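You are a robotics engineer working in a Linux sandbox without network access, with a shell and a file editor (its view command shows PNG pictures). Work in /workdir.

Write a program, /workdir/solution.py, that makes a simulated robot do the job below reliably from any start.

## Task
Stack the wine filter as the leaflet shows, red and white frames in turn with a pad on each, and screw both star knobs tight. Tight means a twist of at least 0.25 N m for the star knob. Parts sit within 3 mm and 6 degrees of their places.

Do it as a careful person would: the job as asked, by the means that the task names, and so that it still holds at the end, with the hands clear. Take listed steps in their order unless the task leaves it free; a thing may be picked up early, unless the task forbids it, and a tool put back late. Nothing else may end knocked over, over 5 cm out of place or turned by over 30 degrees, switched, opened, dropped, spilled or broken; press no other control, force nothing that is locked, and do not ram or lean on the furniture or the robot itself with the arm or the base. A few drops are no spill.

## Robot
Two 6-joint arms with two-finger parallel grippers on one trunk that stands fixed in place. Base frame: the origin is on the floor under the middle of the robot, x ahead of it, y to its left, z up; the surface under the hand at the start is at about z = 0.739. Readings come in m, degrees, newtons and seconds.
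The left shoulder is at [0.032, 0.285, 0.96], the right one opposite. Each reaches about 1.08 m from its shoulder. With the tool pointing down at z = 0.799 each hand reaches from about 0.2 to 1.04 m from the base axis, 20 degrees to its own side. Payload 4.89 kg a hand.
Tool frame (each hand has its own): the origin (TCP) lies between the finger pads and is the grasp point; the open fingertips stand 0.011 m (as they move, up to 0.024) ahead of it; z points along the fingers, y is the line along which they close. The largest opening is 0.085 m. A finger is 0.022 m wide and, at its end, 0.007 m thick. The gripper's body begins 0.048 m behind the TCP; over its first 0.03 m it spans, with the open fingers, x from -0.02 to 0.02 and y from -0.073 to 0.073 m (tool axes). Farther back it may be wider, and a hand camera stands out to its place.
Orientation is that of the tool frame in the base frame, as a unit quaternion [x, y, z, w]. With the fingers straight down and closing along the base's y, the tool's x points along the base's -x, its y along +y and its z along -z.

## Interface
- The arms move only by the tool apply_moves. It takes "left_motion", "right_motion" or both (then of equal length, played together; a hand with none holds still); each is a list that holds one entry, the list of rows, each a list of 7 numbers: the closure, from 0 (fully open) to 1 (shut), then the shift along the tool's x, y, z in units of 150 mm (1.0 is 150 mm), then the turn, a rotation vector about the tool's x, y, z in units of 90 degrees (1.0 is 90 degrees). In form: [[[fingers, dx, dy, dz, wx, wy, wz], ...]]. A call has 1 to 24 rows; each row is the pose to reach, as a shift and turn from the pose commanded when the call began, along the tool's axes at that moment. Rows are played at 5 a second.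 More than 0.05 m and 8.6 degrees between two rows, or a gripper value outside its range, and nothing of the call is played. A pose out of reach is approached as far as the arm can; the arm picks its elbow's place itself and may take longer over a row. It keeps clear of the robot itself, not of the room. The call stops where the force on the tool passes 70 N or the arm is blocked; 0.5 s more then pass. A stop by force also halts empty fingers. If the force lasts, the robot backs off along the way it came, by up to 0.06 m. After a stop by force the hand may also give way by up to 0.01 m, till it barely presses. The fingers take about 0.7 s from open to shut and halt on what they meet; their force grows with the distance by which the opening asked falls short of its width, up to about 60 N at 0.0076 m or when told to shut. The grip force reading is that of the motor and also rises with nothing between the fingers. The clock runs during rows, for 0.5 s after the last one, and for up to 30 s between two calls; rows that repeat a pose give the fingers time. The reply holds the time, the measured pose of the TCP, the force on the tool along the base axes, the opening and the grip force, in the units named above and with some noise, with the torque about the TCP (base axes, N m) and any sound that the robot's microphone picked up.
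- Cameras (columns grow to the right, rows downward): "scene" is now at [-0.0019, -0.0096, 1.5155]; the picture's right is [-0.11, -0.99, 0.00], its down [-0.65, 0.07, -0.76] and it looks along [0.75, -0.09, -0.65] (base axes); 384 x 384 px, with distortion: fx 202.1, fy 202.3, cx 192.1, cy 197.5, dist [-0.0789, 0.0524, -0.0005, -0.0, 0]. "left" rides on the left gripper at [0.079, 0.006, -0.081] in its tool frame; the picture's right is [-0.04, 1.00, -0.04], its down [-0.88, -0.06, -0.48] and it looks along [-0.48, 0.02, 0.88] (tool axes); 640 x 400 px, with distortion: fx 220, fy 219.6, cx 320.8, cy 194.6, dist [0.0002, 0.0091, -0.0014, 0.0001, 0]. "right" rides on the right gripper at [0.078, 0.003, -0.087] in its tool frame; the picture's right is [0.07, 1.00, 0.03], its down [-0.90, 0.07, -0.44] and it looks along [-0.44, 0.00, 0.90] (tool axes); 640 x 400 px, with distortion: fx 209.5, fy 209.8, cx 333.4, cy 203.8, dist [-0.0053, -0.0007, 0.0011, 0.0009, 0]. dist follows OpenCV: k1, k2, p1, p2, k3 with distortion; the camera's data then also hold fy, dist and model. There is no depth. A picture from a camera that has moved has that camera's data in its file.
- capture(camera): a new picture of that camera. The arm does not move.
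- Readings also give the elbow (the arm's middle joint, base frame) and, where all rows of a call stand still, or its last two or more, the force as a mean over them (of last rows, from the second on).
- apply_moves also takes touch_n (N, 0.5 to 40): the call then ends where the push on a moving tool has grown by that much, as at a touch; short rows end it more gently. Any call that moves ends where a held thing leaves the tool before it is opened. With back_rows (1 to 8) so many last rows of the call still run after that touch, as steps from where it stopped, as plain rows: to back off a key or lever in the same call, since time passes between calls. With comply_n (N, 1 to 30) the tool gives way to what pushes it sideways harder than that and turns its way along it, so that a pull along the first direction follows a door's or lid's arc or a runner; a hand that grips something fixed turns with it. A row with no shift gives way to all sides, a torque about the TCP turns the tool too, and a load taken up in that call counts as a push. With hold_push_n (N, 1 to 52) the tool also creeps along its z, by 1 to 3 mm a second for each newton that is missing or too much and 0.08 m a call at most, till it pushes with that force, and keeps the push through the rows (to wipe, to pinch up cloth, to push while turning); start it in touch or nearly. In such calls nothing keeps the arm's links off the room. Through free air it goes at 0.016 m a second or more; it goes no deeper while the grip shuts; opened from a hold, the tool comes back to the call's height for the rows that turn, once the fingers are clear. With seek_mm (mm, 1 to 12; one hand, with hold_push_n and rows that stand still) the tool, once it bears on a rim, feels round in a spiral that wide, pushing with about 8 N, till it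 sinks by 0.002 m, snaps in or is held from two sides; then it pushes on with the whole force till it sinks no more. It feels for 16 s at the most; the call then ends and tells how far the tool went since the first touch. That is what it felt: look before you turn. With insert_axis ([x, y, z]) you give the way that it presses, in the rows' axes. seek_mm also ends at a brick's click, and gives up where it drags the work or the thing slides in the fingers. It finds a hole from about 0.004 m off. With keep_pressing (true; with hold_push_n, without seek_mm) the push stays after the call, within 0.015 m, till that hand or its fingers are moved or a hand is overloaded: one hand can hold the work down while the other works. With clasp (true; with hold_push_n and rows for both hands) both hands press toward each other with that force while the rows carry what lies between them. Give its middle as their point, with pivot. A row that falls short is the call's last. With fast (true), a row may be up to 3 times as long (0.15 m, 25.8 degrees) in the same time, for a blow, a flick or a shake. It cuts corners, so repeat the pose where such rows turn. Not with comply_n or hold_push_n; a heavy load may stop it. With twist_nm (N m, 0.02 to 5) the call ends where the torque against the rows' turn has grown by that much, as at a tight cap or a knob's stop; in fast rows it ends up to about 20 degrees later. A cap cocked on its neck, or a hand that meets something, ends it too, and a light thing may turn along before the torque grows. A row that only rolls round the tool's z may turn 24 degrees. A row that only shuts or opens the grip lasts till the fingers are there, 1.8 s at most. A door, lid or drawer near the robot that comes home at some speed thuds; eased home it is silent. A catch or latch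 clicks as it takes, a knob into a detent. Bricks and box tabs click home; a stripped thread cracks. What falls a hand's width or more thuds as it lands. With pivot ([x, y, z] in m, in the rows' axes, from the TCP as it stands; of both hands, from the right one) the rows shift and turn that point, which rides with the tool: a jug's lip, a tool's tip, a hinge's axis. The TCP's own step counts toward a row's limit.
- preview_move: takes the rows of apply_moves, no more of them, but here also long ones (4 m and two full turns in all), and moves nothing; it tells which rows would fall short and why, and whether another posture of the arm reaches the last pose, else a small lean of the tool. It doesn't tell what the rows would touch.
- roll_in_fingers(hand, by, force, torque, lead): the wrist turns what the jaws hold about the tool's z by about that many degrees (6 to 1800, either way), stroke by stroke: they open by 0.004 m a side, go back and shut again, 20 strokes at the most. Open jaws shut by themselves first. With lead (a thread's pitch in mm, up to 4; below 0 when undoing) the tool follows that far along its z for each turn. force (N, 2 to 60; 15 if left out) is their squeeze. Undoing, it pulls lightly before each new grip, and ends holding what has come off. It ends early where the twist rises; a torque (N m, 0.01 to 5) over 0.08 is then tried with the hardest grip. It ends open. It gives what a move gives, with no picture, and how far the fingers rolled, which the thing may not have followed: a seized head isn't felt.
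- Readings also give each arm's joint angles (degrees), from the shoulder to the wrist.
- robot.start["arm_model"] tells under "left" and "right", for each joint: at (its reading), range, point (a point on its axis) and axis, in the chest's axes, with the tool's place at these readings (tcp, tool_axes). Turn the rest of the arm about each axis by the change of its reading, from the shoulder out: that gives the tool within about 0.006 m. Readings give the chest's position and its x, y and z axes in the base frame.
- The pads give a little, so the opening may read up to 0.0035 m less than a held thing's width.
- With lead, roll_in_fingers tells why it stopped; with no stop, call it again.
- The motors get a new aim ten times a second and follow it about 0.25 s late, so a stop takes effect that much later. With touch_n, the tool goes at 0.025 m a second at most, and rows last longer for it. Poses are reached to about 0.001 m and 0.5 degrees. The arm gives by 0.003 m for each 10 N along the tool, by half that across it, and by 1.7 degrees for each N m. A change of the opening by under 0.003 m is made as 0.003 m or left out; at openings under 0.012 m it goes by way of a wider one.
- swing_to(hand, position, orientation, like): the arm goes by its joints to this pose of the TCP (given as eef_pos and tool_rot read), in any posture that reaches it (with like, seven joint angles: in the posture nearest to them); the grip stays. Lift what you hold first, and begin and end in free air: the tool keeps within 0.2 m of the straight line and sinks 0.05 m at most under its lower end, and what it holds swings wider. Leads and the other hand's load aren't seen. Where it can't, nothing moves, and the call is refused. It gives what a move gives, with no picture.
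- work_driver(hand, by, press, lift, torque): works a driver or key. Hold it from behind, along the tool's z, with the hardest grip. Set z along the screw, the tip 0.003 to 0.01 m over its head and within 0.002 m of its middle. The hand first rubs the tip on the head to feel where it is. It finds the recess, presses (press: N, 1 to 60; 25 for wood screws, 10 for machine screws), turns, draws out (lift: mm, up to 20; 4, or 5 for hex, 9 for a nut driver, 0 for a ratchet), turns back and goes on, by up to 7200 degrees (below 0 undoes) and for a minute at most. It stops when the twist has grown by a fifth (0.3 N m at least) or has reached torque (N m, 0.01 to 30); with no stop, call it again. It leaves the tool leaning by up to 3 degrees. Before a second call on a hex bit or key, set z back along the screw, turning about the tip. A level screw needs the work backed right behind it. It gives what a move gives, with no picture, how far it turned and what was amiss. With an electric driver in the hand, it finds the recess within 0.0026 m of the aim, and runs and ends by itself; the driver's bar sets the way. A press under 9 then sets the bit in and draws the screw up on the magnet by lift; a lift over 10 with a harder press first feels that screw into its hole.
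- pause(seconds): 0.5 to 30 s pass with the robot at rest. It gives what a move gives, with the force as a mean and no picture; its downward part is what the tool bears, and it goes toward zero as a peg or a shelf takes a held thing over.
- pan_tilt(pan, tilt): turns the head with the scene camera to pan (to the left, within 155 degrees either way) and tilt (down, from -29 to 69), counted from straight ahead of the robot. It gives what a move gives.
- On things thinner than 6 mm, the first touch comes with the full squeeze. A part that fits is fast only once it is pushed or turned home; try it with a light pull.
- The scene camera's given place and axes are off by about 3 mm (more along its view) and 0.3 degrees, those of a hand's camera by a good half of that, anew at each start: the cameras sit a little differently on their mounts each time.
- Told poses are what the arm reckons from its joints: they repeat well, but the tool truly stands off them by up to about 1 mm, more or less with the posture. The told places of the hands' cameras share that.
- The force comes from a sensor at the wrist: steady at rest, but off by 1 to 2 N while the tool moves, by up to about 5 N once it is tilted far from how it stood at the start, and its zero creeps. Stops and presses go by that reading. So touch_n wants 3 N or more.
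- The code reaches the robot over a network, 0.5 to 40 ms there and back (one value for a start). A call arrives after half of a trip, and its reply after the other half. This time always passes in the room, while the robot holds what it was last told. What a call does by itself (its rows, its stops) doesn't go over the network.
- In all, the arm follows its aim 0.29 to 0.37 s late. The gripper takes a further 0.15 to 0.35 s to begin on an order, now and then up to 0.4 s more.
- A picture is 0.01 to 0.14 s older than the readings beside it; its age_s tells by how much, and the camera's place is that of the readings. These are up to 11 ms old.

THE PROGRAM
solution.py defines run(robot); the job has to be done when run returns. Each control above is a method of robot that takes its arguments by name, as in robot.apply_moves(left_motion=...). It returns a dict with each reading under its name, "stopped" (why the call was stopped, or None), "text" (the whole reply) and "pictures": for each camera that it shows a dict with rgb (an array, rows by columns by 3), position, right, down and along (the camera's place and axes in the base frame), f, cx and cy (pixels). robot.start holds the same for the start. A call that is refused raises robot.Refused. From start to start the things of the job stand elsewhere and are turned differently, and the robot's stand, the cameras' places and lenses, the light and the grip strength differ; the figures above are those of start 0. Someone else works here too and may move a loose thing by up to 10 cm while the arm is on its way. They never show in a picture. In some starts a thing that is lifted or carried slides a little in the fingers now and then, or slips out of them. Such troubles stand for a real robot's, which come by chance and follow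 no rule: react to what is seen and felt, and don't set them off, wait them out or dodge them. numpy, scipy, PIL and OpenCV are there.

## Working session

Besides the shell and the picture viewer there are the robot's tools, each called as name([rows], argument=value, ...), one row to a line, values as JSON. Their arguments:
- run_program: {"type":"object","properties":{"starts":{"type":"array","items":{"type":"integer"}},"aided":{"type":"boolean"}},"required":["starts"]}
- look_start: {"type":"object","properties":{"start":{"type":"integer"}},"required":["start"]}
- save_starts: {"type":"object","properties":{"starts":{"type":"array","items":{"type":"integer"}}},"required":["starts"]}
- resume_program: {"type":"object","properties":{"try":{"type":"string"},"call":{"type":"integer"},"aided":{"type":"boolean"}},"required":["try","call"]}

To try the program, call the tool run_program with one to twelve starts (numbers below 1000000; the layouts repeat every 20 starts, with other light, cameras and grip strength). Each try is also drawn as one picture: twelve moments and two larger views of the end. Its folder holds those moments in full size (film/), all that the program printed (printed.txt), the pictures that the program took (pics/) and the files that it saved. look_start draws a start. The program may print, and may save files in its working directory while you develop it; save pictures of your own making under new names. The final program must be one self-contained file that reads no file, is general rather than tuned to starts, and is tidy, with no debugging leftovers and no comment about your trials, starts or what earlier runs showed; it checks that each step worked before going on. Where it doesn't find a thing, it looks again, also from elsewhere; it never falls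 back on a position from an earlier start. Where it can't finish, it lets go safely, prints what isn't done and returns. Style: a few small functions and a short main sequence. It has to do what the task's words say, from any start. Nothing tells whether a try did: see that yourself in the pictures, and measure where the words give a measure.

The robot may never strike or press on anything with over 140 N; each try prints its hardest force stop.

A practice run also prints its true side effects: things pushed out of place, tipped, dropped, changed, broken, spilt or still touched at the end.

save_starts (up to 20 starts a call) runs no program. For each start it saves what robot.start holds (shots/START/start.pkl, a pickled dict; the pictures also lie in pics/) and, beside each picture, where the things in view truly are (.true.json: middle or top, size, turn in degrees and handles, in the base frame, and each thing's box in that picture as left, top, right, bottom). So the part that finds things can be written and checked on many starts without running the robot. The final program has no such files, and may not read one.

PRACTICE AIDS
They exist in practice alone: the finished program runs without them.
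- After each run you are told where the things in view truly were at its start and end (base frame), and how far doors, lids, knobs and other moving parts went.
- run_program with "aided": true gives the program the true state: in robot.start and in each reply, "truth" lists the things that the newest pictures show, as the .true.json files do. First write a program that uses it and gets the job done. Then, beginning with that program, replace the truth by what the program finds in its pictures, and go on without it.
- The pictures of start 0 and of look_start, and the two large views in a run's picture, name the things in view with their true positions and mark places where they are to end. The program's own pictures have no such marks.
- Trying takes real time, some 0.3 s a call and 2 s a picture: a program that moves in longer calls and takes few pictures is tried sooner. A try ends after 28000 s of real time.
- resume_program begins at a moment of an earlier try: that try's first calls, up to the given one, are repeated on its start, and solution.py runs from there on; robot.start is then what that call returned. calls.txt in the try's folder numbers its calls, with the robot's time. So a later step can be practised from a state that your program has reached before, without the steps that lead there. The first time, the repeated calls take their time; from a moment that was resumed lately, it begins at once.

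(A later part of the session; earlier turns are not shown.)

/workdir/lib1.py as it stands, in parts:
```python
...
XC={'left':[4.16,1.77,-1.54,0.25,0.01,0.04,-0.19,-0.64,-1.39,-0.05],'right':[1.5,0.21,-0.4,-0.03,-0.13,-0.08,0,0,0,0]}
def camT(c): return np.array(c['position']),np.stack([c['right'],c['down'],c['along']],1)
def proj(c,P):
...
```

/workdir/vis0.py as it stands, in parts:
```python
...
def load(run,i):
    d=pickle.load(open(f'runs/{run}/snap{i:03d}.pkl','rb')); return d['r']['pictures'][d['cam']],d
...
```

View /workdir/pics/m.png

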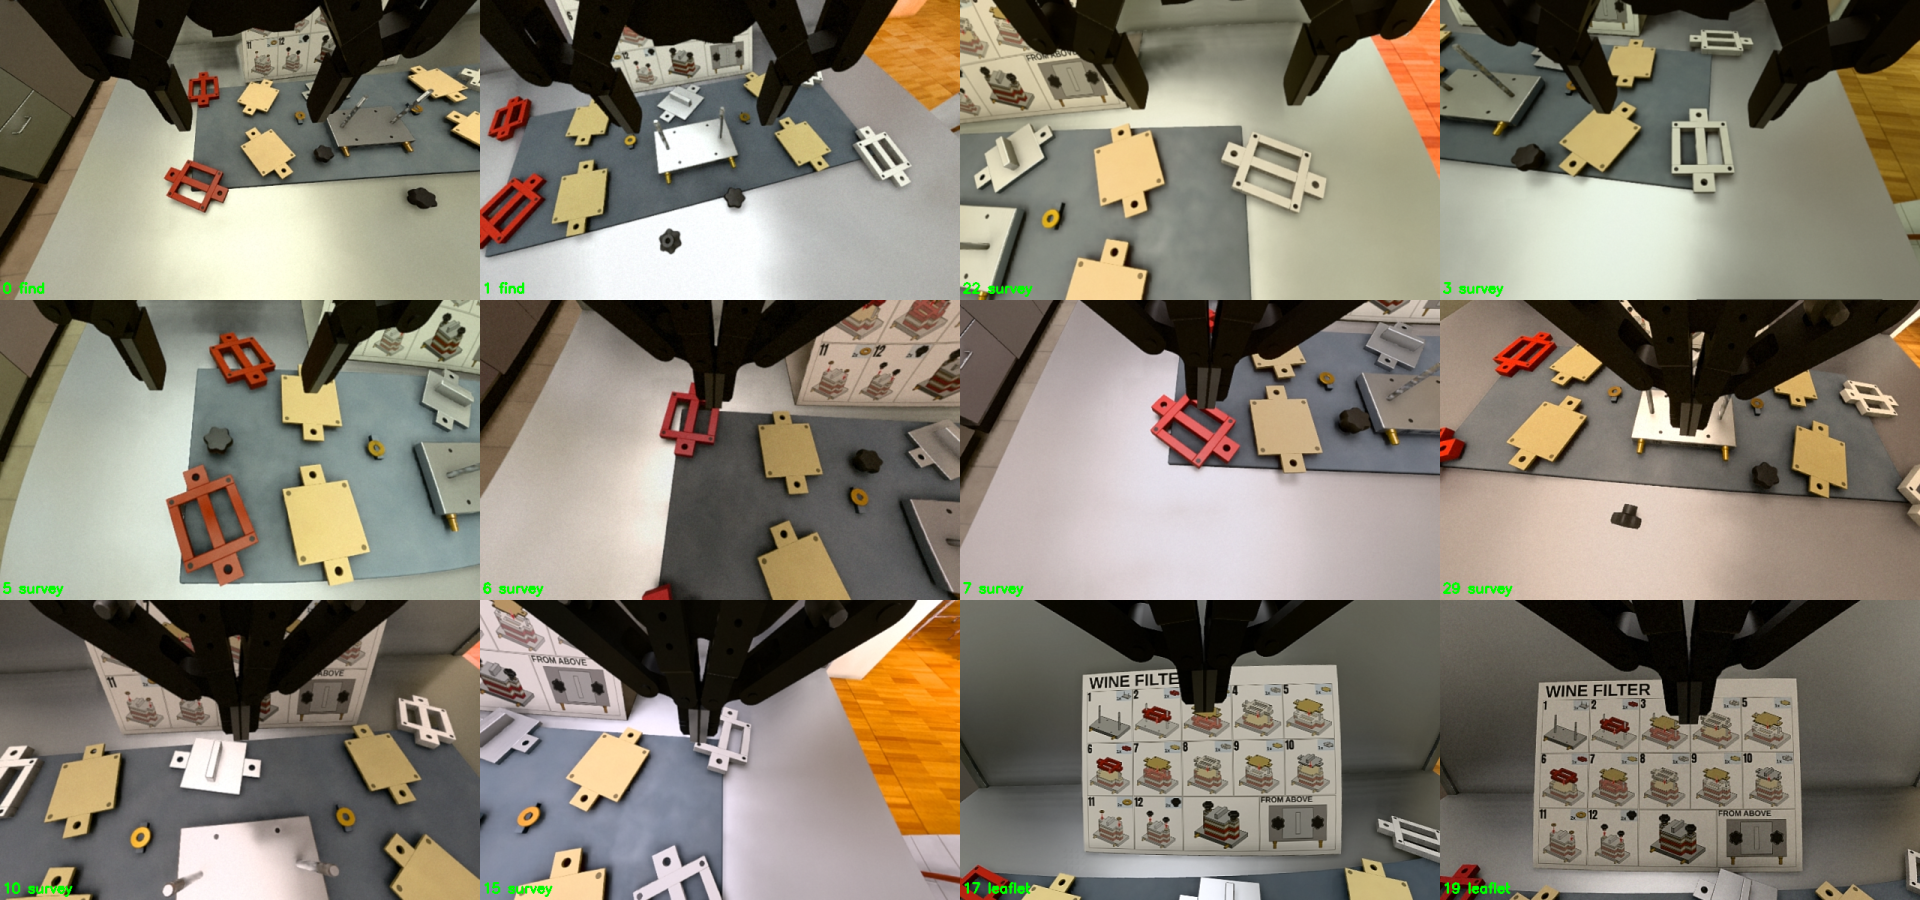

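```bash
mkdir -p /workdir/src && cd /workdir && cat > src/a_geom.py <<'E'
"""Stack the wine filter as its leaflet shows and screw both star knobs tight.

The arm nearer to the filter base builds the stack; the other one fetches what lies out of its reach.
Poses are 4x4 matrices, in metres and degrees. A flat part has its origin in the middle of its top face,
with x through its two holes. A knob has it in the middle of its star, with z pointing away from its hub.
"""
import itertools
from dataclasses import dataclass

import cv2
import numpy as np
from numpy.linalg import inv, norm
from scipy import ndimage
from scipy.optimize import least_squares
from scipy.spatial import cKDTree
from scipy.spatial.transform import Rotation

# Sizes of the kit at scale 1; its true scale is measured by the cameras.
PORT, PORT_RADIUS = 0.0347, 0.003
ROD, HOLE_RADIUS, ROD_HEIGHT = 0.052, 0.0044, 0.083
BODY, EAR_END, EAR_SIDE, BAR, RIM = 0.0405, 0.064, 0.0132, 0.0066, 0.0292
SLAB = (0.076, 0.0473)
BOARD, TABLE = -0.0172, -0.0267
WASHER_RADIUS = 0.0114
STAR_FLAT, STAR_HALF, HUB_RADIUS, HUB_END = 0.0154, 0.0065, 0.008, 0.0185
THICK = {"red": 0.0114, "white": 0.0114, "pad": 0.0038, "plate": 0.0076, "washer": 0.0024, "base": -BOARD}
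FRAMES = ("red", "white")


class Stuck(Exception):
    """The job cannot go on."""


class Lost(Exception):
    """The held part has left the fingers."""


# ---------------------------------------------------------------- geometry

def pose(x=0.0, y=0.0, z=0.0, yaw=0.0, pitch=0.0, roll=0.0):
    return rigid([x, y, z], Rotation.from_euler("ZYX", [yaw, pitch, roll], degrees=True).as_matrix())


def rigid(position, axes):
    matrix = np.eye(4)
    matrix[:3, :3], matrix[:3, 3] = axes, position
    return matrix


def turn(vector):
    return Rotation.from_rotvec(vector, degrees=True).as_matrix()


def turn_of(matrix):
    return Rotation.from_matrix(matrix[:3, :3]).as_rotvec(degrees=True)


def nudge(six):
    return rigid(six[:3], turn(six[3:6]))


def apply(frame, points):
    return np.asarray(points) @ frame[:3, :3].T + frame[:3, 3]


def yaw_of(vector):
    return np.degrees(np.arctan2(vector[1], vector[0]))


def tilt_of(frame):
    return np.degrees(np.arccos(np.clip(frame[2, 2], -1, 1)))


def apart(a, b):
    return norm(a[:2, 3] - b[:2, 3])


def at_height(frame, z):
    return pose(z=z - frame[2, 3]) @ frame


def outline(*segments):
    """Points and outward normals along clockwise segments of one quadrant, mirrored into all four."""
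    rows = []
    for x0, y0, x1, y1 in segments:
        length = np.hypot(x1 - x0, y1 - y0)
        for t in np.linspace(0.002, length - 0.002, int(length / 0.003)) / length:
            rows.append([[x0 + t * (x1 - x0), y0 + t * (y1 - y0), 0], [(y0 - y1) / length, (x1 - x0) / length, 0]])
    return np.vstack([np.array(rows) * [x, y, 1] for x in (1, -1) for y in (1, -1)])


def circle(count):
    angles = np.arange(count) * 2 * np.pi / count
    return np.c_[np.cos(angles), np.sin(angles), np.zeros(count)]


PORTS = PORT * np.array([[1, 1, 0], [-1, 1, 0], [-1, -1, 0], [1, -1, 0]])
EARS = outline((BODY, EAR_SIDE, EAR_END, EAR_SIDE), (EAR_END, EAR_SIDE, EAR_END, 0))
SHEET = np.vstack([EARS, outline((0, BODY, BODY, BODY), (BODY, BODY, BODY, EAR_SIDE))])
WINDOWS = outline((0, BAR, RIM, BAR), (RIM, BAR, RIM, RIM), (RIM, RIM, 0, RIM))
EDGES = {
    "red": np.vstack([SHEET, WINDOWS]),
    "white": np.vstack([SHEET, WINDOWS]),
    "pad": SHEET,
    "plate": SHEET,
    "base": outline((0, SLAB[1], *SLAB), (*SLAB, SLAB[0], 0)),
    "washer": np.vstack([np.stack([WASHER_RADIUS * circle(40), circle(40)], 1),
                         np.stack([HOLE_RADIUS * circle(16), -circle(16)], 1)]),
}


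@dataclass(eq=False)
class Thing:
    kind: str
    pose: np.ndarray


E
cat > src/b_vision.py <<'E'
# ---------------------------------------------------------------- seeing

class View:
    """A picture, with its camera corrected by `error`: shift, turn, focal length and centre."""

    def __init__(self, picture, error, scale):
        self.picture, self.scale = picture, scale
        self.told = rigid(picture["position"], np.column_stack([picture[k] for k in ("right", "down", "along")]))
        self.rgb = np.asarray(picture["rgb"], np.float32)
        self.correct(error)

    def correct(self, error):
        self.pose = self.told @ nudge(error)
        self.eye = self.pose[:3, 3]
        self.focal = np.array([self.picture["f"], self.picture["fy"]]) * (1 + error[6])
        self.centre = np.array([self.picture["cx"], self.picture["cy"]]) + error[7:9]

    def pixels(self, points):
        local = (points - self.eye) @ self.pose[:3, :3]
        x, y = np.moveaxis(np.clip(local[..., :2] / np.maximum(local[..., 2:], 1e-6), -2.5, 2.5), -1, 0)
        k1, k2, p1, p2, k3 = self.picture["dist"]
        r2 = np.minimum(x * x + y * y, 3.5)
        gain = 1 + r2 * (k1 + r2 * (k2 + r2 * k3))
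        bent = [x * gain + 2 * p1 * x * y + p2 * (r2 + 2 * x * x), y * gain + p1 * (r2 + 2 * y * y) + 2 * p2 * x * y]
        return np.stack(bent, -1) * self.focal + self.centre

    def shows(self, points, margin=4):
        uv = self.pixels(points)
        return np.all((uv > margin) & (uv < np.array(self.rgb.shape[1::-1]) - 1 - margin), -1)

    def colours(self, points):
        uv = self.pixels(points).astype(np.float32)
        sampled = cv2.remap(self.rgb, uv.reshape(len(uv), -1, 2), None, cv2.INTER_CUBIC, borderMode=cv2.BORDER_REPLICATE)
        return np.maximum(sampled, 0).reshape(points.shape)

    def on_level(self, points, z):
        """Where the points appear to lie on the level plane at height z."""
        return self.eye + (points - self.eye) * (z - self.eye[2]) / (points[..., 2:] - self.eye[2])


def grid(frame, half, step):
    ticks = np.arange(-round(half / step), round(half / step) + 1) * step
    return apply(frame, np.stack([*np.meshgrid(ticks, ticks), np.zeros((len(ticks),) * 2)], -1))


def summit(before, top, after):
    return 0.5 * (before - after) / np.minimum(before + after - 2 * top, -1e-9)


def peaks(score, points, least):
    """Places and values of the local maxima of a score over a grid, best first."""
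    tops = (score > least) & (score == ndimage.maximum_filter(score, 7))
    j, i = np.array(np.nonzero(tops[1:-1, 1:-1])) + 1
    across = summit(score[j, i - 1], score[j, i], score[j, i + 1])[:, None] * (points[0, 1] - points[0, 0])
    along = summit(score[j - 1, i], score[j, i], score[j + 1, i])[:, None] * (points[1, 0] - points[0, 0])
    order = np.argsort(-score[j, i])
    return (points[j, i] + across + along)[order], score[j, i][order]


def darkness(colours):
    return -np.log(colours[..., 0] + 20)


def yellowness(colours):
    return np.log((colours[..., :2].mean(-1) + 20) / (colours[..., 2] + 20))


def discs(view, frame, half, radius, least, shade=darkness, fineness=3):
    """Middles of round patches on the plane of `frame` that stand out in the given shade."""
    points = grid(frame, half + 1.6 * radius, radius / fineness)
    reach = norm(grid(pose(), 1.6 * radius, radius / fineness), axis=-1) / radius
    window = (reach <= 1.6) / np.sum(reach <= 1.6)
    model = np.clip(3 * (1 - reach), -0.5, 0.5)
    model -= np.sum(model * window)
    model /= np.sqrt(np.sum(model ** 2 * window))
    image = shade(view.colours(points))
    image -= image.mean()
    spread = cv2.filter2D(image ** 2, -1, window) - cv2.filter2D(image, -1, window) ** 2
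    score = cv2.filter2D(image, -1, model * window) / np.sqrt(np.abs(spread) + 0.03 ** 2) * view.shows(points)
    inner = slice(len(reach) // 2, -(len(reach) // 2))
    return peaks(score[inner, inner], points[inner, inner], least)[0]


def edge_offsets(view, frame, edges, width):
    """How far along its normal each outline point has a clear edge; NaN where it has none."""
    steps = np.arange(-width - 0.001, width + 0.00101, 0.00025)
    points, normals = edges[:, 0] * view.scale, edges[:, 1]
    lines = points[:, None] + steps[:, None] * normals[:, None]
    aside = np.cross(normals, [0, 0, 0.0008])[:, None]
    colours = np.mean([view.colours(apply(frame, lines + k * aside)) for k in (-1, 0, 1)], 0)
    slope = norm(ndimage.gaussian_filter1d(colours, 1.5, axis=1, order=1), axis=2)
    crest = (slope == ndimage.maximum_filter1d(slope, 5, axis=1)) & (np.abs(steps) <= width)
    crest &= slope > np.maximum(1.2, 2 * np.percentile(slope, 20, axis=1, keepdims=True))
    best = np.argmax(crest * slope * np.exp(-(steps / width) ** 2), 1)
    rows = np.arange(len(best))
    offsets = steps[best] + 0.00025 * summit(*(slope[rows, best + k] for k in (-1, 0, 1)))
    return np.where(crest.any(1) & view.shows(apply(frame, points)), offsets, np.nan)


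def support(view, frame, edges, within=0.0012):
    """The share of an outline that the picture bears out."""
    return np.mean(np.abs(edge_offsets(view, frame, edges, 1.5 * within)) < within)


def ports(view, frame, width):
    """The dark corner ports found near their places: their numbers and their pixels."""
    found = {k: discs(view, frame @ pose(*port * view.scale), width, PORT_RADIUS, 0.8, fineness=10)
             for k, port in enumerate(PORTS)}
    numbers = [k for k in found if len(found[k])]
    return numbers, view.pixels(np.reshape([found[k][0] for k in numbers], (-1, 3)))


def solve(view, guess, slack, dots, seen, rims=np.zeros((0, 3)), lines=np.zeros((0, 3))):
    """The pose near a guess that lays dots on their pixels and rim points on their lines in the picture."""
    def misfit(x):
        frame = guess @ nudge(x * slack)
        off_line = np.sum(view.pixels(apply(frame, rims)) * lines[:, :2], 1) - lines[:, 2]
        off_dot = (view.pixels(apply(frame, dots)) - seen).ravel()
        return np.r_[np.arcsinh(off_line / 0.4), 8 * np.arcsinh(off_dot), x]

    return guess @ nudge(least_squares(misfit, np.zeros(6), max_nfev=30).x * slack)


def refine(view, kind, guess, slack, widths=(0.005, 0.002, 0.001)):
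    """Fit a part by its ports and by those top edges that hide their own side wall."""
    frame, edges = guess, EDGES[kind]
    for width in widths:
        sight = apply(inv(frame), view.eye) - edges[:, 0] * view.scale
        wall = np.sum(sight * edges[:, 1], 1) / sight[:, 2] * THICK[kind]
        offsets = edge_offsets(view, frame, edges, width)
        clear = np.isfinite(offsets) & (wall < 0.0004)
        rims, normals = edges[clear, 0] * view.scale, edges[clear, 1]
        found = rims + offsets[clear, None] * normals
        here = view.pixels(apply(frame, found))
        across = (view.pixels(apply(frame, found + np.cross(normals, [0, 0, 0.001]))) - here)[:, ::-1] * [1, -1]
        across /= norm(across, axis=1, keepdims=True)
        numbers, seen = ports(view, frame, width + 0.001) if kind in FRAMES + ("pad",) else ([], np.zeros((0, 2)))
        frame = solve(view, guess, np.array(slack), PORTS[numbers] * view.scale, seen,
                      rims, np.c_[across, np.sum(across * here, 1)])
    return frame


def squares(view, ground):
    """Poses of all squares of four ports, each in both of its directions."""
    spots = discs(view, ground, 0.3, PORT_RADIUS, 0.7)[:120]
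    tree, known = cKDTree(spots), set()
    for a, b in tree.query_pairs(3.5 * PORT):
        middle, arm = (spots[a] + spots[b]) / 2, (spots[a] - spots[b]) / 2
        side = np.cross([0, 0, 1], arm)
        misses, (c, d) = tree.query([middle + side, middle - side])
        if norm(arm) < 1.2 * PORT or misses.max() > 0.012 or frozenset((a, b, c, d)) in known:
            continue
        known.add(frozenset((a, b, c, d)))
        seen, dots = view.pixels(spots[[a, c, b, d]]), PORTS * view.scale
        frame = solve(view, pose(*middle, yaw_of(arm) - 45), np.array([0.03] * 3 + [8] * 3), dots, seen)
        if np.abs(view.pixels(apply(frame, dots)) - seen).max() < 0.7 and tilt_of(frame) < 35:
            yield frame, frame @ pose(yaw=90)


def rim_colour(view, frame):
    return np.median(view.colours(apply(frame, view.scale * (SHEET[:, 0] - 0.004 * SHEET[:, 1]))), 0)


def find_sheets(view, ground):
    """Frames and pads by their ports, and the pressure plate, which has none, by its holes."""
    things = []
    for both in squares(view, ground):
        frame = max(both, key=lambda f: support(view, f, EARS))
        red, green, _ = rim_colour(view, frame)
        if support(view, frame, EARS) > 0.3 and support(view, frame, SHEET) > 0.45:
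            kind = "red" if red > 1.5 * green else "white" if support(view, frame, WINDOWS) > 0.5 else "pad"
            things.append(Thing(kind, frame))
    for a, b in itertools.combinations(discs(view, ground, 0.3, HOLE_RADIUS, 0.6)[:50], 2):
        frame = pose(*(a + b) / 2, yaw_of(a - b))
        if (abs(norm(a - b) / (2 * ROD * view.scale) - 1) < 0.12 and all(apart(frame, t.pose) > 0.04 for t in things)
                and support(view, frame, SHEET, 0.004) > 0.6):
            frame = refine(view, "plate", frame, [0.01] * 3 + [3] * 3)
            colour = rim_colour(view, frame)
            if (support(view, frame, SHEET) > 0.65 and support(view, frame, WINDOWS) < 0.5
                    and len(ports(view, frame, 0.003)[0]) < 2 and colour[0] < 1.5 * colour[2]):
                things.append(Thing("plate", frame))
    return things


E
cat > t1.py <<'E'
exec(open('src/a_geom.py').read()+open('src/b_vision.py').read())
import pickle,glob,time,sys
STARTS=[0,1,22,3,5,6,7,29,10,15,17,19]
def snaps(s):
    out=[]
    for f in sorted(glob.glob(f'runs/010_start{s}/snap*.pkl')):
        d=pickle.load(open(f,'rb')); out.append((d['tag'],d['cam'],d['r']['pictures'][d['cam']]))
    return out
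def truth(s): return pickle.load(open(f'runs/010_start{s}/truth.pkl','rb'))
def ground(v,z):
    p=v.on_level(v.eye+v.pose[:3,2]-[0,0,1],z); return pose(*p)
if __name__=='__main__':
  cal={}
  for s in STARTS:
    S=snaps(s); T=truth(s); B=[t for t in T if t['name']=='filter base'][0]; P=[t for t in T if t['name']=='filter pad'][0]
    c=[]
    for tag,h,p in S[:2]:
        v=View(p,np.zeros(9),1.0)
        for both in squares(v,ground(v,0.767)):
            c+=[(round(support(v,f,EDGES['base'],0.002),2),f) for f in both]
    c.sort(key=lambda a:-a[0]); f=c[0][1]; base=pose(*f[:3,3],yaw_of(f[:3,0])%180-180)
    main=S[4][1]; touch=pickle.load(open(f'runs/010_start{s}/touch.pkl','rb'))[2]-0.0235
    obs=[]
    for tag,h,p in S[:9]:
        if tag=='cal' or h!=main:
            v=View(p,np.zeros(9),1.0)
            for f,g in squares(v,base):
                if apart(f,base)<0.03:
                    f=min((f@pose(yaw=a) for a in (0,90,180,270)),key=lambda f:norm(turn_of(inv(f)@base)))
                    obs.append((v,int(h!=main),*ports(v,f,0.002)))
    sl=np.array([.003]*3+[.2]*3+[.003,1,1])
    def mis(x):
        fr=at_height(base,touch)@pose(*x[:2]*.01,0,x[2]); r=[x[4:]]
        for v,k,n,uv in obs:
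            v.correct(x[4+9*k:13+9*k]*sl); r.append((v.pixels(apply(fr,PORTS[n]*(1+.01*x[3])))-uv).ravel()/0.2)
        return np.concatenate(r)
    r=least_squares(mis,np.zeros(22)); x=r.x; fr=at_height(base,touch)@pose(*x[:2]*.01,0,x[2]); sc=1+.01*x[3]
    ts=(sum(B['size'])+sum(P['size'][:2]))/(0.152+0.115+0.101+0.128+0.081)
    print(s,[float(a) for a,_ in c[:4]],[len(o[2])*(1-2*o[1]) for o in obs],'rms %.2f'%(r.fun[18:].std()*.2),'scale %.4f true %.4f'%(sc,ts),np.round(x[4:13]*sl*([1e3]*3+[1]*3+[100,1,1]),1),np.round(apply(inv(fr),B['centre'])*1000/sc,1),np.round((np.array(B['foot_top_z'])-touch)*1000/sc,1))
    cal[s]=(fr,sc,{main:x[4:13]*sl,('left' if main=='right' else 'right'):x[13:]*sl})
  pickle.dump(cal,open('cal.pkl','wb'))
E
time python3 t1.py
```

```text
0 [0.84, 0.26, 0.26, 0.24] [-4, 4, 4, 4, 4] rms 0.08 scale 0.9667 true 0.9757 [ 1.8 -1.2 -0.5 -0.  -0.2  0.1 -0.1 -0.1  0.3] [-0.2 -9.9 33.7] [-17.   84.4]
1 [0.99, 0.47, 0.46, 0.35] [-4, -4, 4, 4, 4, 4, 4] rms 0.07 scale 1.0178 true 1.0173 [-0.8 -1.4 -2.4 -0.   0.   0.   0.1 -0.3 -0.7] [  0.3 -10.4  32.9] [-18.2  83. ]
22 [0.99, 0.77, 0.23, 0.21] [-4, -4, 4, 4, 4, 4, 4] rms 0.15 scale 0.9981 true 1.0000 [ 2.7 -1.1 -1.   0.1 -0.2 -0.2  0.1 -0.6 -0.6] [ -0.4 -10.6  33.4] [-17.7  83.5]
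3 [1.0, 0.48, 0.41, 0.39] [-4, -4, 4, 4, 4, 4, 4] rms 0.06 scale 1.0108 true 1.0139 [ 1.  -2.3 -2.8 -0.1 -0.1  0.1  0.  -0.2 -0.3] [ 0.3 -9.7 33.7] [-17.7  84.2]
5 [0.98, 0.33, 0.31, 0.28] [-4, -4, 4, 4, 4, 4, 4] rms 0.09 scale 1.0080 true 1.0087 [ 0.3 -0.8 -0.8  0.  -0.1  0.1 -0.  -0.  -0.4] [  0.2 -10.   32.3] [-18.3  82.9]
6 [0.99, 0.63, 0.59, 0.49] [4, 4, 4, 4, 4] rms 0.12 scale 0.9711 true 0.9757 [-0.1 -0.4 -2.9 -0.2 -0.1  0.2 -0.  -0.3 -0.6] [ 0.8 -9.7 33.7] [-16.8  85.2]
7 [0.99, 0.36, 0.28, 0.21] [4, 4, 4, 4, 4] rms 0.11 scale 1.0490 true 1.0537 [-1.1 -1.2  1.4  0.   0.  -0.1  0.  -0.7 -0.2] [  0.  -10.5  33.3] [-17.3  84.7]
29 [0.98, 0.54, 0.48, 0.43] [4, 4, 4, 4, 4] rms 0.09 scale 1.0361 true 1.0381 [-1.2  1.3  1.2  0.1  0.1 -0.2 -0.  -0.9 -0. ] [ 0.7 -9.  33.1] [-18.   83.3]
10 [0.99, 0.99, 0.4, 0.3] [-4, -4, 4, 4, 4, 4, 4] rms 0.11 scale 1.0435 true 1.0451 [ 1.9 -0.2 -0.3  0.1  0.1 -0.   0.1 -0.9  0. ] [ -0.2 -10.8  34. ] [-16.8  84.8]
15 [0.99, 0.34, 0.29, 0.26] [-4, 4, 4, 4, 4, 4] rms 0.08 scale 1.0002 true 1.0000 [ 0.4 -0.9 -0.5 -0.2 -0.1 -0.3  0.1  0.  -0.6] [ 0.6 -9.6 33.1] [-16.9  84.1]
17 [0.98, 0.97, 0.28, 0.24] [-4, 4, 4, 4, 4, 4] rms 0.11 scale 0.9923 true 0.9948 [-1.1 -0.6  2.  -0.1  0.  -0.1  0.  -0.7 -0.2] [ 0.2 -9.9 32.9] [-17.5  84.2]
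19 [0.93, 0.61, 0.54, 0.52] [4, 4, 4, 4, 4] rms 0.11 scale 0.9886 true 0.9896 [ 0.5  0.9 -0.9  0.2 -0.1  0.   0.1 -0.4  0. ] [ -0.1 -10.9  32.3] [-18.3  82.8]
real	0m10.265s
user	0m10.016s
sys	0m0.844s
```

```bash
cd /workdir; ls; cat src/a_geom.py; cat src/b_vision.py
```

```text
ba.py
cal.pkl
ex1.py
ex2.py
ex3.py
ex4.py
ex5.py
ex6.py
ex7.py
lib0.py
lib1.py
mont.py
mont2.py
pics
reach.py
runs
shots
solution.py
src
start0
t1.py
tab.py
tab2.py
vis0.py
"""Stack the wine filter as its leaflet shows and screw both star knobs tight.

The arm nearer to the filter base builds the stack; the other one fetches what lies out of its reach.
Poses are 4x4 matrices, in metres and degrees. A flat part has its origin in the middle of its top face,
with x through its two holes. A knob has it in the middle of its star, with z pointing away from its hub.
"""
import itertools
from dataclasses import dataclass

import cv2
import numpy as np
from numpy.linalg import inv, norm
from scipy import ndimage
from scipy.optimize import least_squares
from scipy.spatial import cKDTree
from scipy.spatial.transform import Rotation

# Sizes of the kit at scale 1; its true scale is measured by the cameras.
PORT, PORT_RADIUS = 0.0347, 0.003
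ROD, HOLE_RADIUS, ROD_HEIGHT = 0.052, 0.0044, 0.083
BODY, EAR_END, EAR_SIDE, BAR, RIM = 0.0405, 0.064, 0.0132, 0.0066, 0.0292
SLAB = (0.076, 0.0473)
BOARD, TABLE = -0.0172, -0.0267
WASHER_RADIUS = 0.0114
STAR_FLAT, STAR_HALF, HUB_RADIUS, HUB_END = 0.0154, 0.0065, 0.008, 0.0185
THICK = {"red": 0.0114, "white": 0.0114, "pad": 0.0038, "plate": 0.0076, "washer": 0.0024, "base": -BOARD}
FRAMES = ("red", "white")


class Stuck(Exception):
    """The job cannot go on."""


class Lost(Exception):
    """The held part has left the fingers."""


# ---------------------------------------------------------------- geometry

def pose(x=0.0, y=0.0, z=0.0, yaw=0.0, pitch=0.0, roll=0.0):
    return rigid([x, y, z], Rotation.from_euler("ZYX", [yaw, pitch, roll], degrees=True).as_matrix())


def rigid(position, axes):
    matrix = np.eye(4)
    matrix[:3, :3], matrix[:3, 3] = axes, position
    return matrix


def turn(vector):
    return Rotation.from_rotvec(vector, degrees=True).as_matrix()


def turn_of(matrix):
    return Rotation.from_matrix(matrix[:3, :3]).as_rotvec(degrees=True)


def nudge(six):
    return rigid(six[:3], turn(six[3:6]))


def apply(frame, points):
    return np.asarray(points) @ frame[:3, :3].T + frame[:3, 3]


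def yaw_of(vector):
    return np.degrees(np.arctan2(vector[1], vector[0]))


def tilt_of(frame):
    return np.degrees(np.arccos(np.clip(frame[2, 2], -1, 1)))


def apart(a, b):
    return norm(a[:2, 3] - b[:2, 3])


def at_height(frame, z):
    return pose(z=z - frame[2, 3]) @ frame


def outline(*segments):
    """Points and outward normals along clockwise segments of one quadrant, mirrored into all four."""
    rows = []
    for x0, y0, x1, y1 in segments:
        length = np.hypot(x1 - x0, y1 - y0)
        for t in np.linspace(0.002, length - 0.002, int(length / 0.003)) / length:
            rows.append([[x0 + t * (x1 - x0), y0 + t * (y1 - y0), 0], [(y0 - y1) / length, (x1 - x0) / length, 0]])
    return np.vstack([np.array(rows) * [x, y, 1] for x in (1, -1) for y in (1, -1)])


def circle(count):
    angles = np.arange(count) * 2 * np.pi / count
    return np.c_[np.cos(angles), np.sin(angles), np.zeros(count)]


PORTS = PORT * np.array([[1, 1, 0], [-1, 1, 0], [-1, -1, 0], [1, -1, 0]])
EARS = outline((BODY, EAR_SIDE, EAR_END, EAR_SIDE), (EAR_END, EAR_SIDE, EAR_END, 0))
SHEET = np.vstack([EARS, outline((0, BODY, BODY, BODY), (BODY, BODY, BODY, EAR_SIDE))])
WINDOWS = outline((0, BAR, RIM, BAR), (RIM, BAR, RIM, RIM), (RIM, RIM, 0, RIM))
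EDGES = {
    "red": np.vstack([SHEET, WINDOWS]),
    "white": np.vstack([SHEET, WINDOWS]),
    "pad": SHEET,
    "plate": SHEET,
    "base": outline((0, SLAB[1], *SLAB), (*SLAB, SLAB[0], 0)),
    "washer": np.vstack([np.stack([WASHER_RADIUS * circle(40), circle(40)], 1),
                         np.stack([HOLE_RADIUS * circle(16), -circle(16)], 1)]),
}


@dataclass(eq=False)
class Thing:
    kind: str
    pose: np.ndarray


# ---------------------------------------------------------------- seeing

class View:
    """A picture, with its camera corrected by `error`: shift, turn, focal length and centre."""

    def __init__(self, picture, error, scale):
        self.picture, self.scale = picture, scale
        self.told = rigid(picture["position"], np.column_stack([picture[k] for k in ("right", "down", "along")]))
        self.rgb = np.asarray(picture["rgb"], np.float32)
        self.correct(error)

    def correct(self, error):
        self.pose = self.told @ nudge(error)
        self.eye = self.pose[:3, 3]
        self.focal = np.array([self.picture["f"], self.picture["fy"]]) * (1 + error[6])
        self.centre = np.array([self.picture["cx"], self.picture["cy"]]) + error[7:9]

    def pixels(self, points):
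        local = (points - self.eye) @ self.pose[:3, :3]
        x, y = np.moveaxis(np.clip(local[..., :2] / np.maximum(local[..., 2:], 1e-6), -2.5, 2.5), -1, 0)
        k1, k2, p1, p2, k3 = self.picture["dist"]
        r2 = np.minimum(x * x + y * y, 3.5)
        gain = 1 + r2 * (k1 + r2 * (k2 + r2 * k3))
        bent = [x * gain + 2 * p1 * x * y + p2 * (r2 + 2 * x * x), y * gain + p1 * (r2 + 2 * y * y) + 2 * p2 * x * y]
        return np.stack(bent, -1) * self.focal + self.centre

    def shows(self, points, margin=4):
        uv = self.pixels(points)
        return np.all((uv > margin) & (uv < np.array(self.rgb.shape[1::-1]) - 1 - margin), -1)

    def colours(self, points):
        uv = self.pixels(points).astype(np.float32)
        sampled = cv2.remap(self.rgb, uv.reshape(len(uv), -1, 2), None, cv2.INTER_CUBIC, borderMode=cv2.BORDER_REPLICATE)
        return np.maximum(sampled, 0).reshape(points.shape)

    def on_level(self, points, z):
        """Where the points appear to lie on the level plane at height z."""
        return self.eye + (points - self.eye) * (z - self.eye[2]) / (points[..., 2:] - self.eye[2])


def grid(frame, half, step):
    ticks = np.arange(-round(half / step), round(half / step) + 1) * step
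    return apply(frame, np.stack([*np.meshgrid(ticks, ticks), np.zeros((len(ticks),) * 2)], -1))


def summit(before, top, after):
    return 0.5 * (before - after) / np.minimum(before + after - 2 * top, -1e-9)


def peaks(score, points, least):
    """Places and values of the local maxima of a score over a grid, best first."""
    tops = (score > least) & (score == ndimage.maximum_filter(score, 7))
    j, i = np.array(np.nonzero(tops[1:-1, 1:-1])) + 1
    across = summit(score[j, i - 1], score[j, i], score[j, i + 1])[:, None] * (points[0, 1] - points[0, 0])
    along = summit(score[j - 1, i], score[j, i], score[j + 1, i])[:, None] * (points[1, 0] - points[0, 0])
    order = np.argsort(-score[j, i])
    return (points[j, i] + across + along)[order], score[j, i][order]


def darkness(colours):
    return -np.log(colours[..., 0] + 20)


def yellowness(colours):
    return np.log((colours[..., :2].mean(-1) + 20) / (colours[..., 2] + 20))


def discs(view, frame, half, radius, least, shade=darkness, fineness=3):
    """Middles of round patches on the plane of `frame` that stand out in the given shade."""
    points = grid(frame, half + 1.6 * radius, radius / fineness)
    reach = norm(grid(pose(), 1.6 * radius, radius / fineness), axis=-1) / radius
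    window = (reach <= 1.6) / np.sum(reach <= 1.6)
    model = np.clip(3 * (1 - reach), -0.5, 0.5)
    model -= np.sum(model * window)
    model /= np.sqrt(np.sum(model ** 2 * window))
    image = shade(view.colours(points))
    image -= image.mean()
    spread = cv2.filter2D(image ** 2, -1, window) - cv2.filter2D(image, -1, window) ** 2
    score = cv2.filter2D(image, -1, model * window) / np.sqrt(np.abs(spread) + 0.03 ** 2) * view.shows(points)
    inner = slice(len(reach) // 2, -(len(reach) // 2))
    return peaks(score[inner, inner], points[inner, inner], least)[0]


def edge_offsets(view, frame, edges, width):
    """How far along its normal each outline point has a clear edge; NaN where it has none."""
    steps = np.arange(-width - 0.001, width + 0.00101, 0.00025)
    points, normals = edges[:, 0] * view.scale, edges[:, 1]
    lines = points[:, None] + steps[:, None] * normals[:, None]
    aside = np.cross(normals, [0, 0, 0.0008])[:, None]
    colours = np.mean([view.colours(apply(frame, lines + k * aside)) for k in (-1, 0, 1)], 0)
    slope = norm(ndimage.gaussian_filter1d(colours, 1.5, axis=1, order=1), axis=2)
    crest = (slope == ndimage.maximum_filter1d(slope, 5, axis=1)) & (np.abs(steps) <= width)
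    crest &= slope > np.maximum(1.2, 2 * np.percentile(slope, 20, axis=1, keepdims=True))
    best = np.argmax(crest * slope * np.exp(-(steps / width) ** 2), 1)
    rows = np.arange(len(best))
    offsets = steps[best] + 0.00025 * summit(*(slope[rows, best + k] for k in (-1, 0, 1)))
    return np.where(crest.any(1) & view.shows(apply(frame, points)), offsets, np.nan)


def support(view, frame, edges, within=0.0012):
    """The share of an outline that the picture bears out."""
    return np.mean(np.abs(edge_offsets(view, frame, edges, 1.5 * within)) < within)


def ports(view, frame, width):
    """The dark corner ports found near their places: their numbers and their pixels."""
    found = {k: discs(view, frame @ pose(*port * view.scale), width, PORT_RADIUS, 0.8, fineness=10)
             for k, port in enumerate(PORTS)}
    numbers = [k for k in found if len(found[k])]
    return numbers, view.pixels(np.reshape([found[k][0] for k in numbers], (-1, 3)))


def solve(view, guess, slack, dots, seen, rims=np.zeros((0, 3)), lines=np.zeros((0, 3))):
    """The pose near a guess that lays dots on their pixels and rim points on their lines in the picture."""
    def misfit(x):
        frame = guess @ nudge(x * slack)
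        off_line = np.sum(view.pixels(apply(frame, rims)) * lines[:, :2], 1) - lines[:, 2]
        off_dot = (view.pixels(apply(frame, dots)) - seen).ravel()
        return np.r_[np.arcsinh(off_line / 0.4), 8 * np.arcsinh(off_dot), x]

    return guess @ nudge(least_squares(misfit, np.zeros(6), max_nfev=30).x * slack)


def refine(view, kind, guess, slack, widths=(0.005, 0.002, 0.001)):
    """Fit a part by its ports and by those top edges that hide their own side wall."""
    frame, edges = guess, EDGES[kind]
    for width in widths:
        sight = apply(inv(frame), view.eye) - edges[:, 0] * view.scale
        wall = np.sum(sight * edges[:, 1], 1) / sight[:, 2] * THICK[kind]
        offsets = edge_offsets(view, frame, edges, width)
        clear = np.isfinite(offsets) & (wall < 0.0004)
        rims, normals = edges[clear, 0] * view.scale, edges[clear, 1]
        found = rims + offsets[clear, None] * normals
        here = view.pixels(apply(frame, found))
        across = (view.pixels(apply(frame, found + np.cross(normals, [0, 0, 0.001]))) - here)[:, ::-1] * [1, -1]
        across /= norm(across, axis=1, keepdims=True)
        numbers, seen = ports(view, frame, width + 0.001) if kind in FRAMES + ("pad",) else ([], np.zeros((0, 2)))
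        frame = solve(view, guess, np.array(slack), PORTS[numbers] * view.scale, seen,
                      rims, np.c_[across, np.sum(across * here, 1)])
    return frame


def squares(view, ground):
    """Poses of all squares of four ports, each in both of its directions."""
    spots = discs(view, ground, 0.3, PORT_RADIUS, 0.7)[:120]
    tree, known = cKDTree(spots), set()
    for a, b in tree.query_pairs(3.5 * PORT):
        middle, arm = (spots[a] + spots[b]) / 2, (spots[a] - spots[b]) / 2
        side = np.cross([0, 0, 1], arm)
        misses, (c, d) = tree.query([middle + side, middle - side])
        if norm(arm) < 1.2 * PORT or misses.max() > 0.012 or frozenset((a, b, c, d)) in known:
            continue
        known.add(frozenset((a, b, c, d)))
        seen, dots = view.pixels(spots[[a, c, b, d]]), PORTS * view.scale
        frame = solve(view, pose(*middle, yaw_of(arm) - 45), np.array([0.03] * 3 + [8] * 3), dots, seen)
        if np.abs(view.pixels(apply(frame, dots)) - seen).max() < 0.7 and tilt_of(frame) < 35:
            yield frame, frame @ pose(yaw=90)


def rim_colour(view, frame):
    return np.median(view.colours(apply(frame, view.scale * (SHEET[:, 0] - 0.004 * SHEET[:, 1]))), 0)


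def find_sheets(view, ground):
    """Frames and pads by their ports, and the pressure plate, which has none, by its holes."""
    things = []
    for both in squares(view, ground):
        frame = max(both, key=lambda f: support(view, f, EARS))
        red, green, _ = rim_colour(view, frame)
        if support(view, frame, EARS) > 0.3 and support(view, frame, SHEET) > 0.45:
            kind = "red" if red > 1.5 * green else "white" if support(view, frame, WINDOWS) > 0.5 else "pad"
            things.append(Thing(kind, frame))
    for a, b in itertools.combinations(discs(view, ground, 0.3, HOLE_RADIUS, 0.6)[:50], 2):
        frame = pose(*(a + b) / 2, yaw_of(a - b))
        if (abs(norm(a - b) / (2 * ROD * view.scale) - 1) < 0.12 and all(apart(frame, t.pose) > 0.04 for t in things)
                and support(view, frame, SHEET, 0.004) > 0.6):
            frame = refine(view, "plate", frame, [0.01] * 3 + [3] * 3)
            colour = rim_colour(view, frame)
            if (support(view, frame, SHEET) > 0.65 and support(view, frame, WINDOWS) < 0.5
                    and len(ports(view, frame, 0.003)[0]) < 2 and colour[0] < 1.5 * colour[2]):
                things.append(Thing("plate", frame))
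    return things
```

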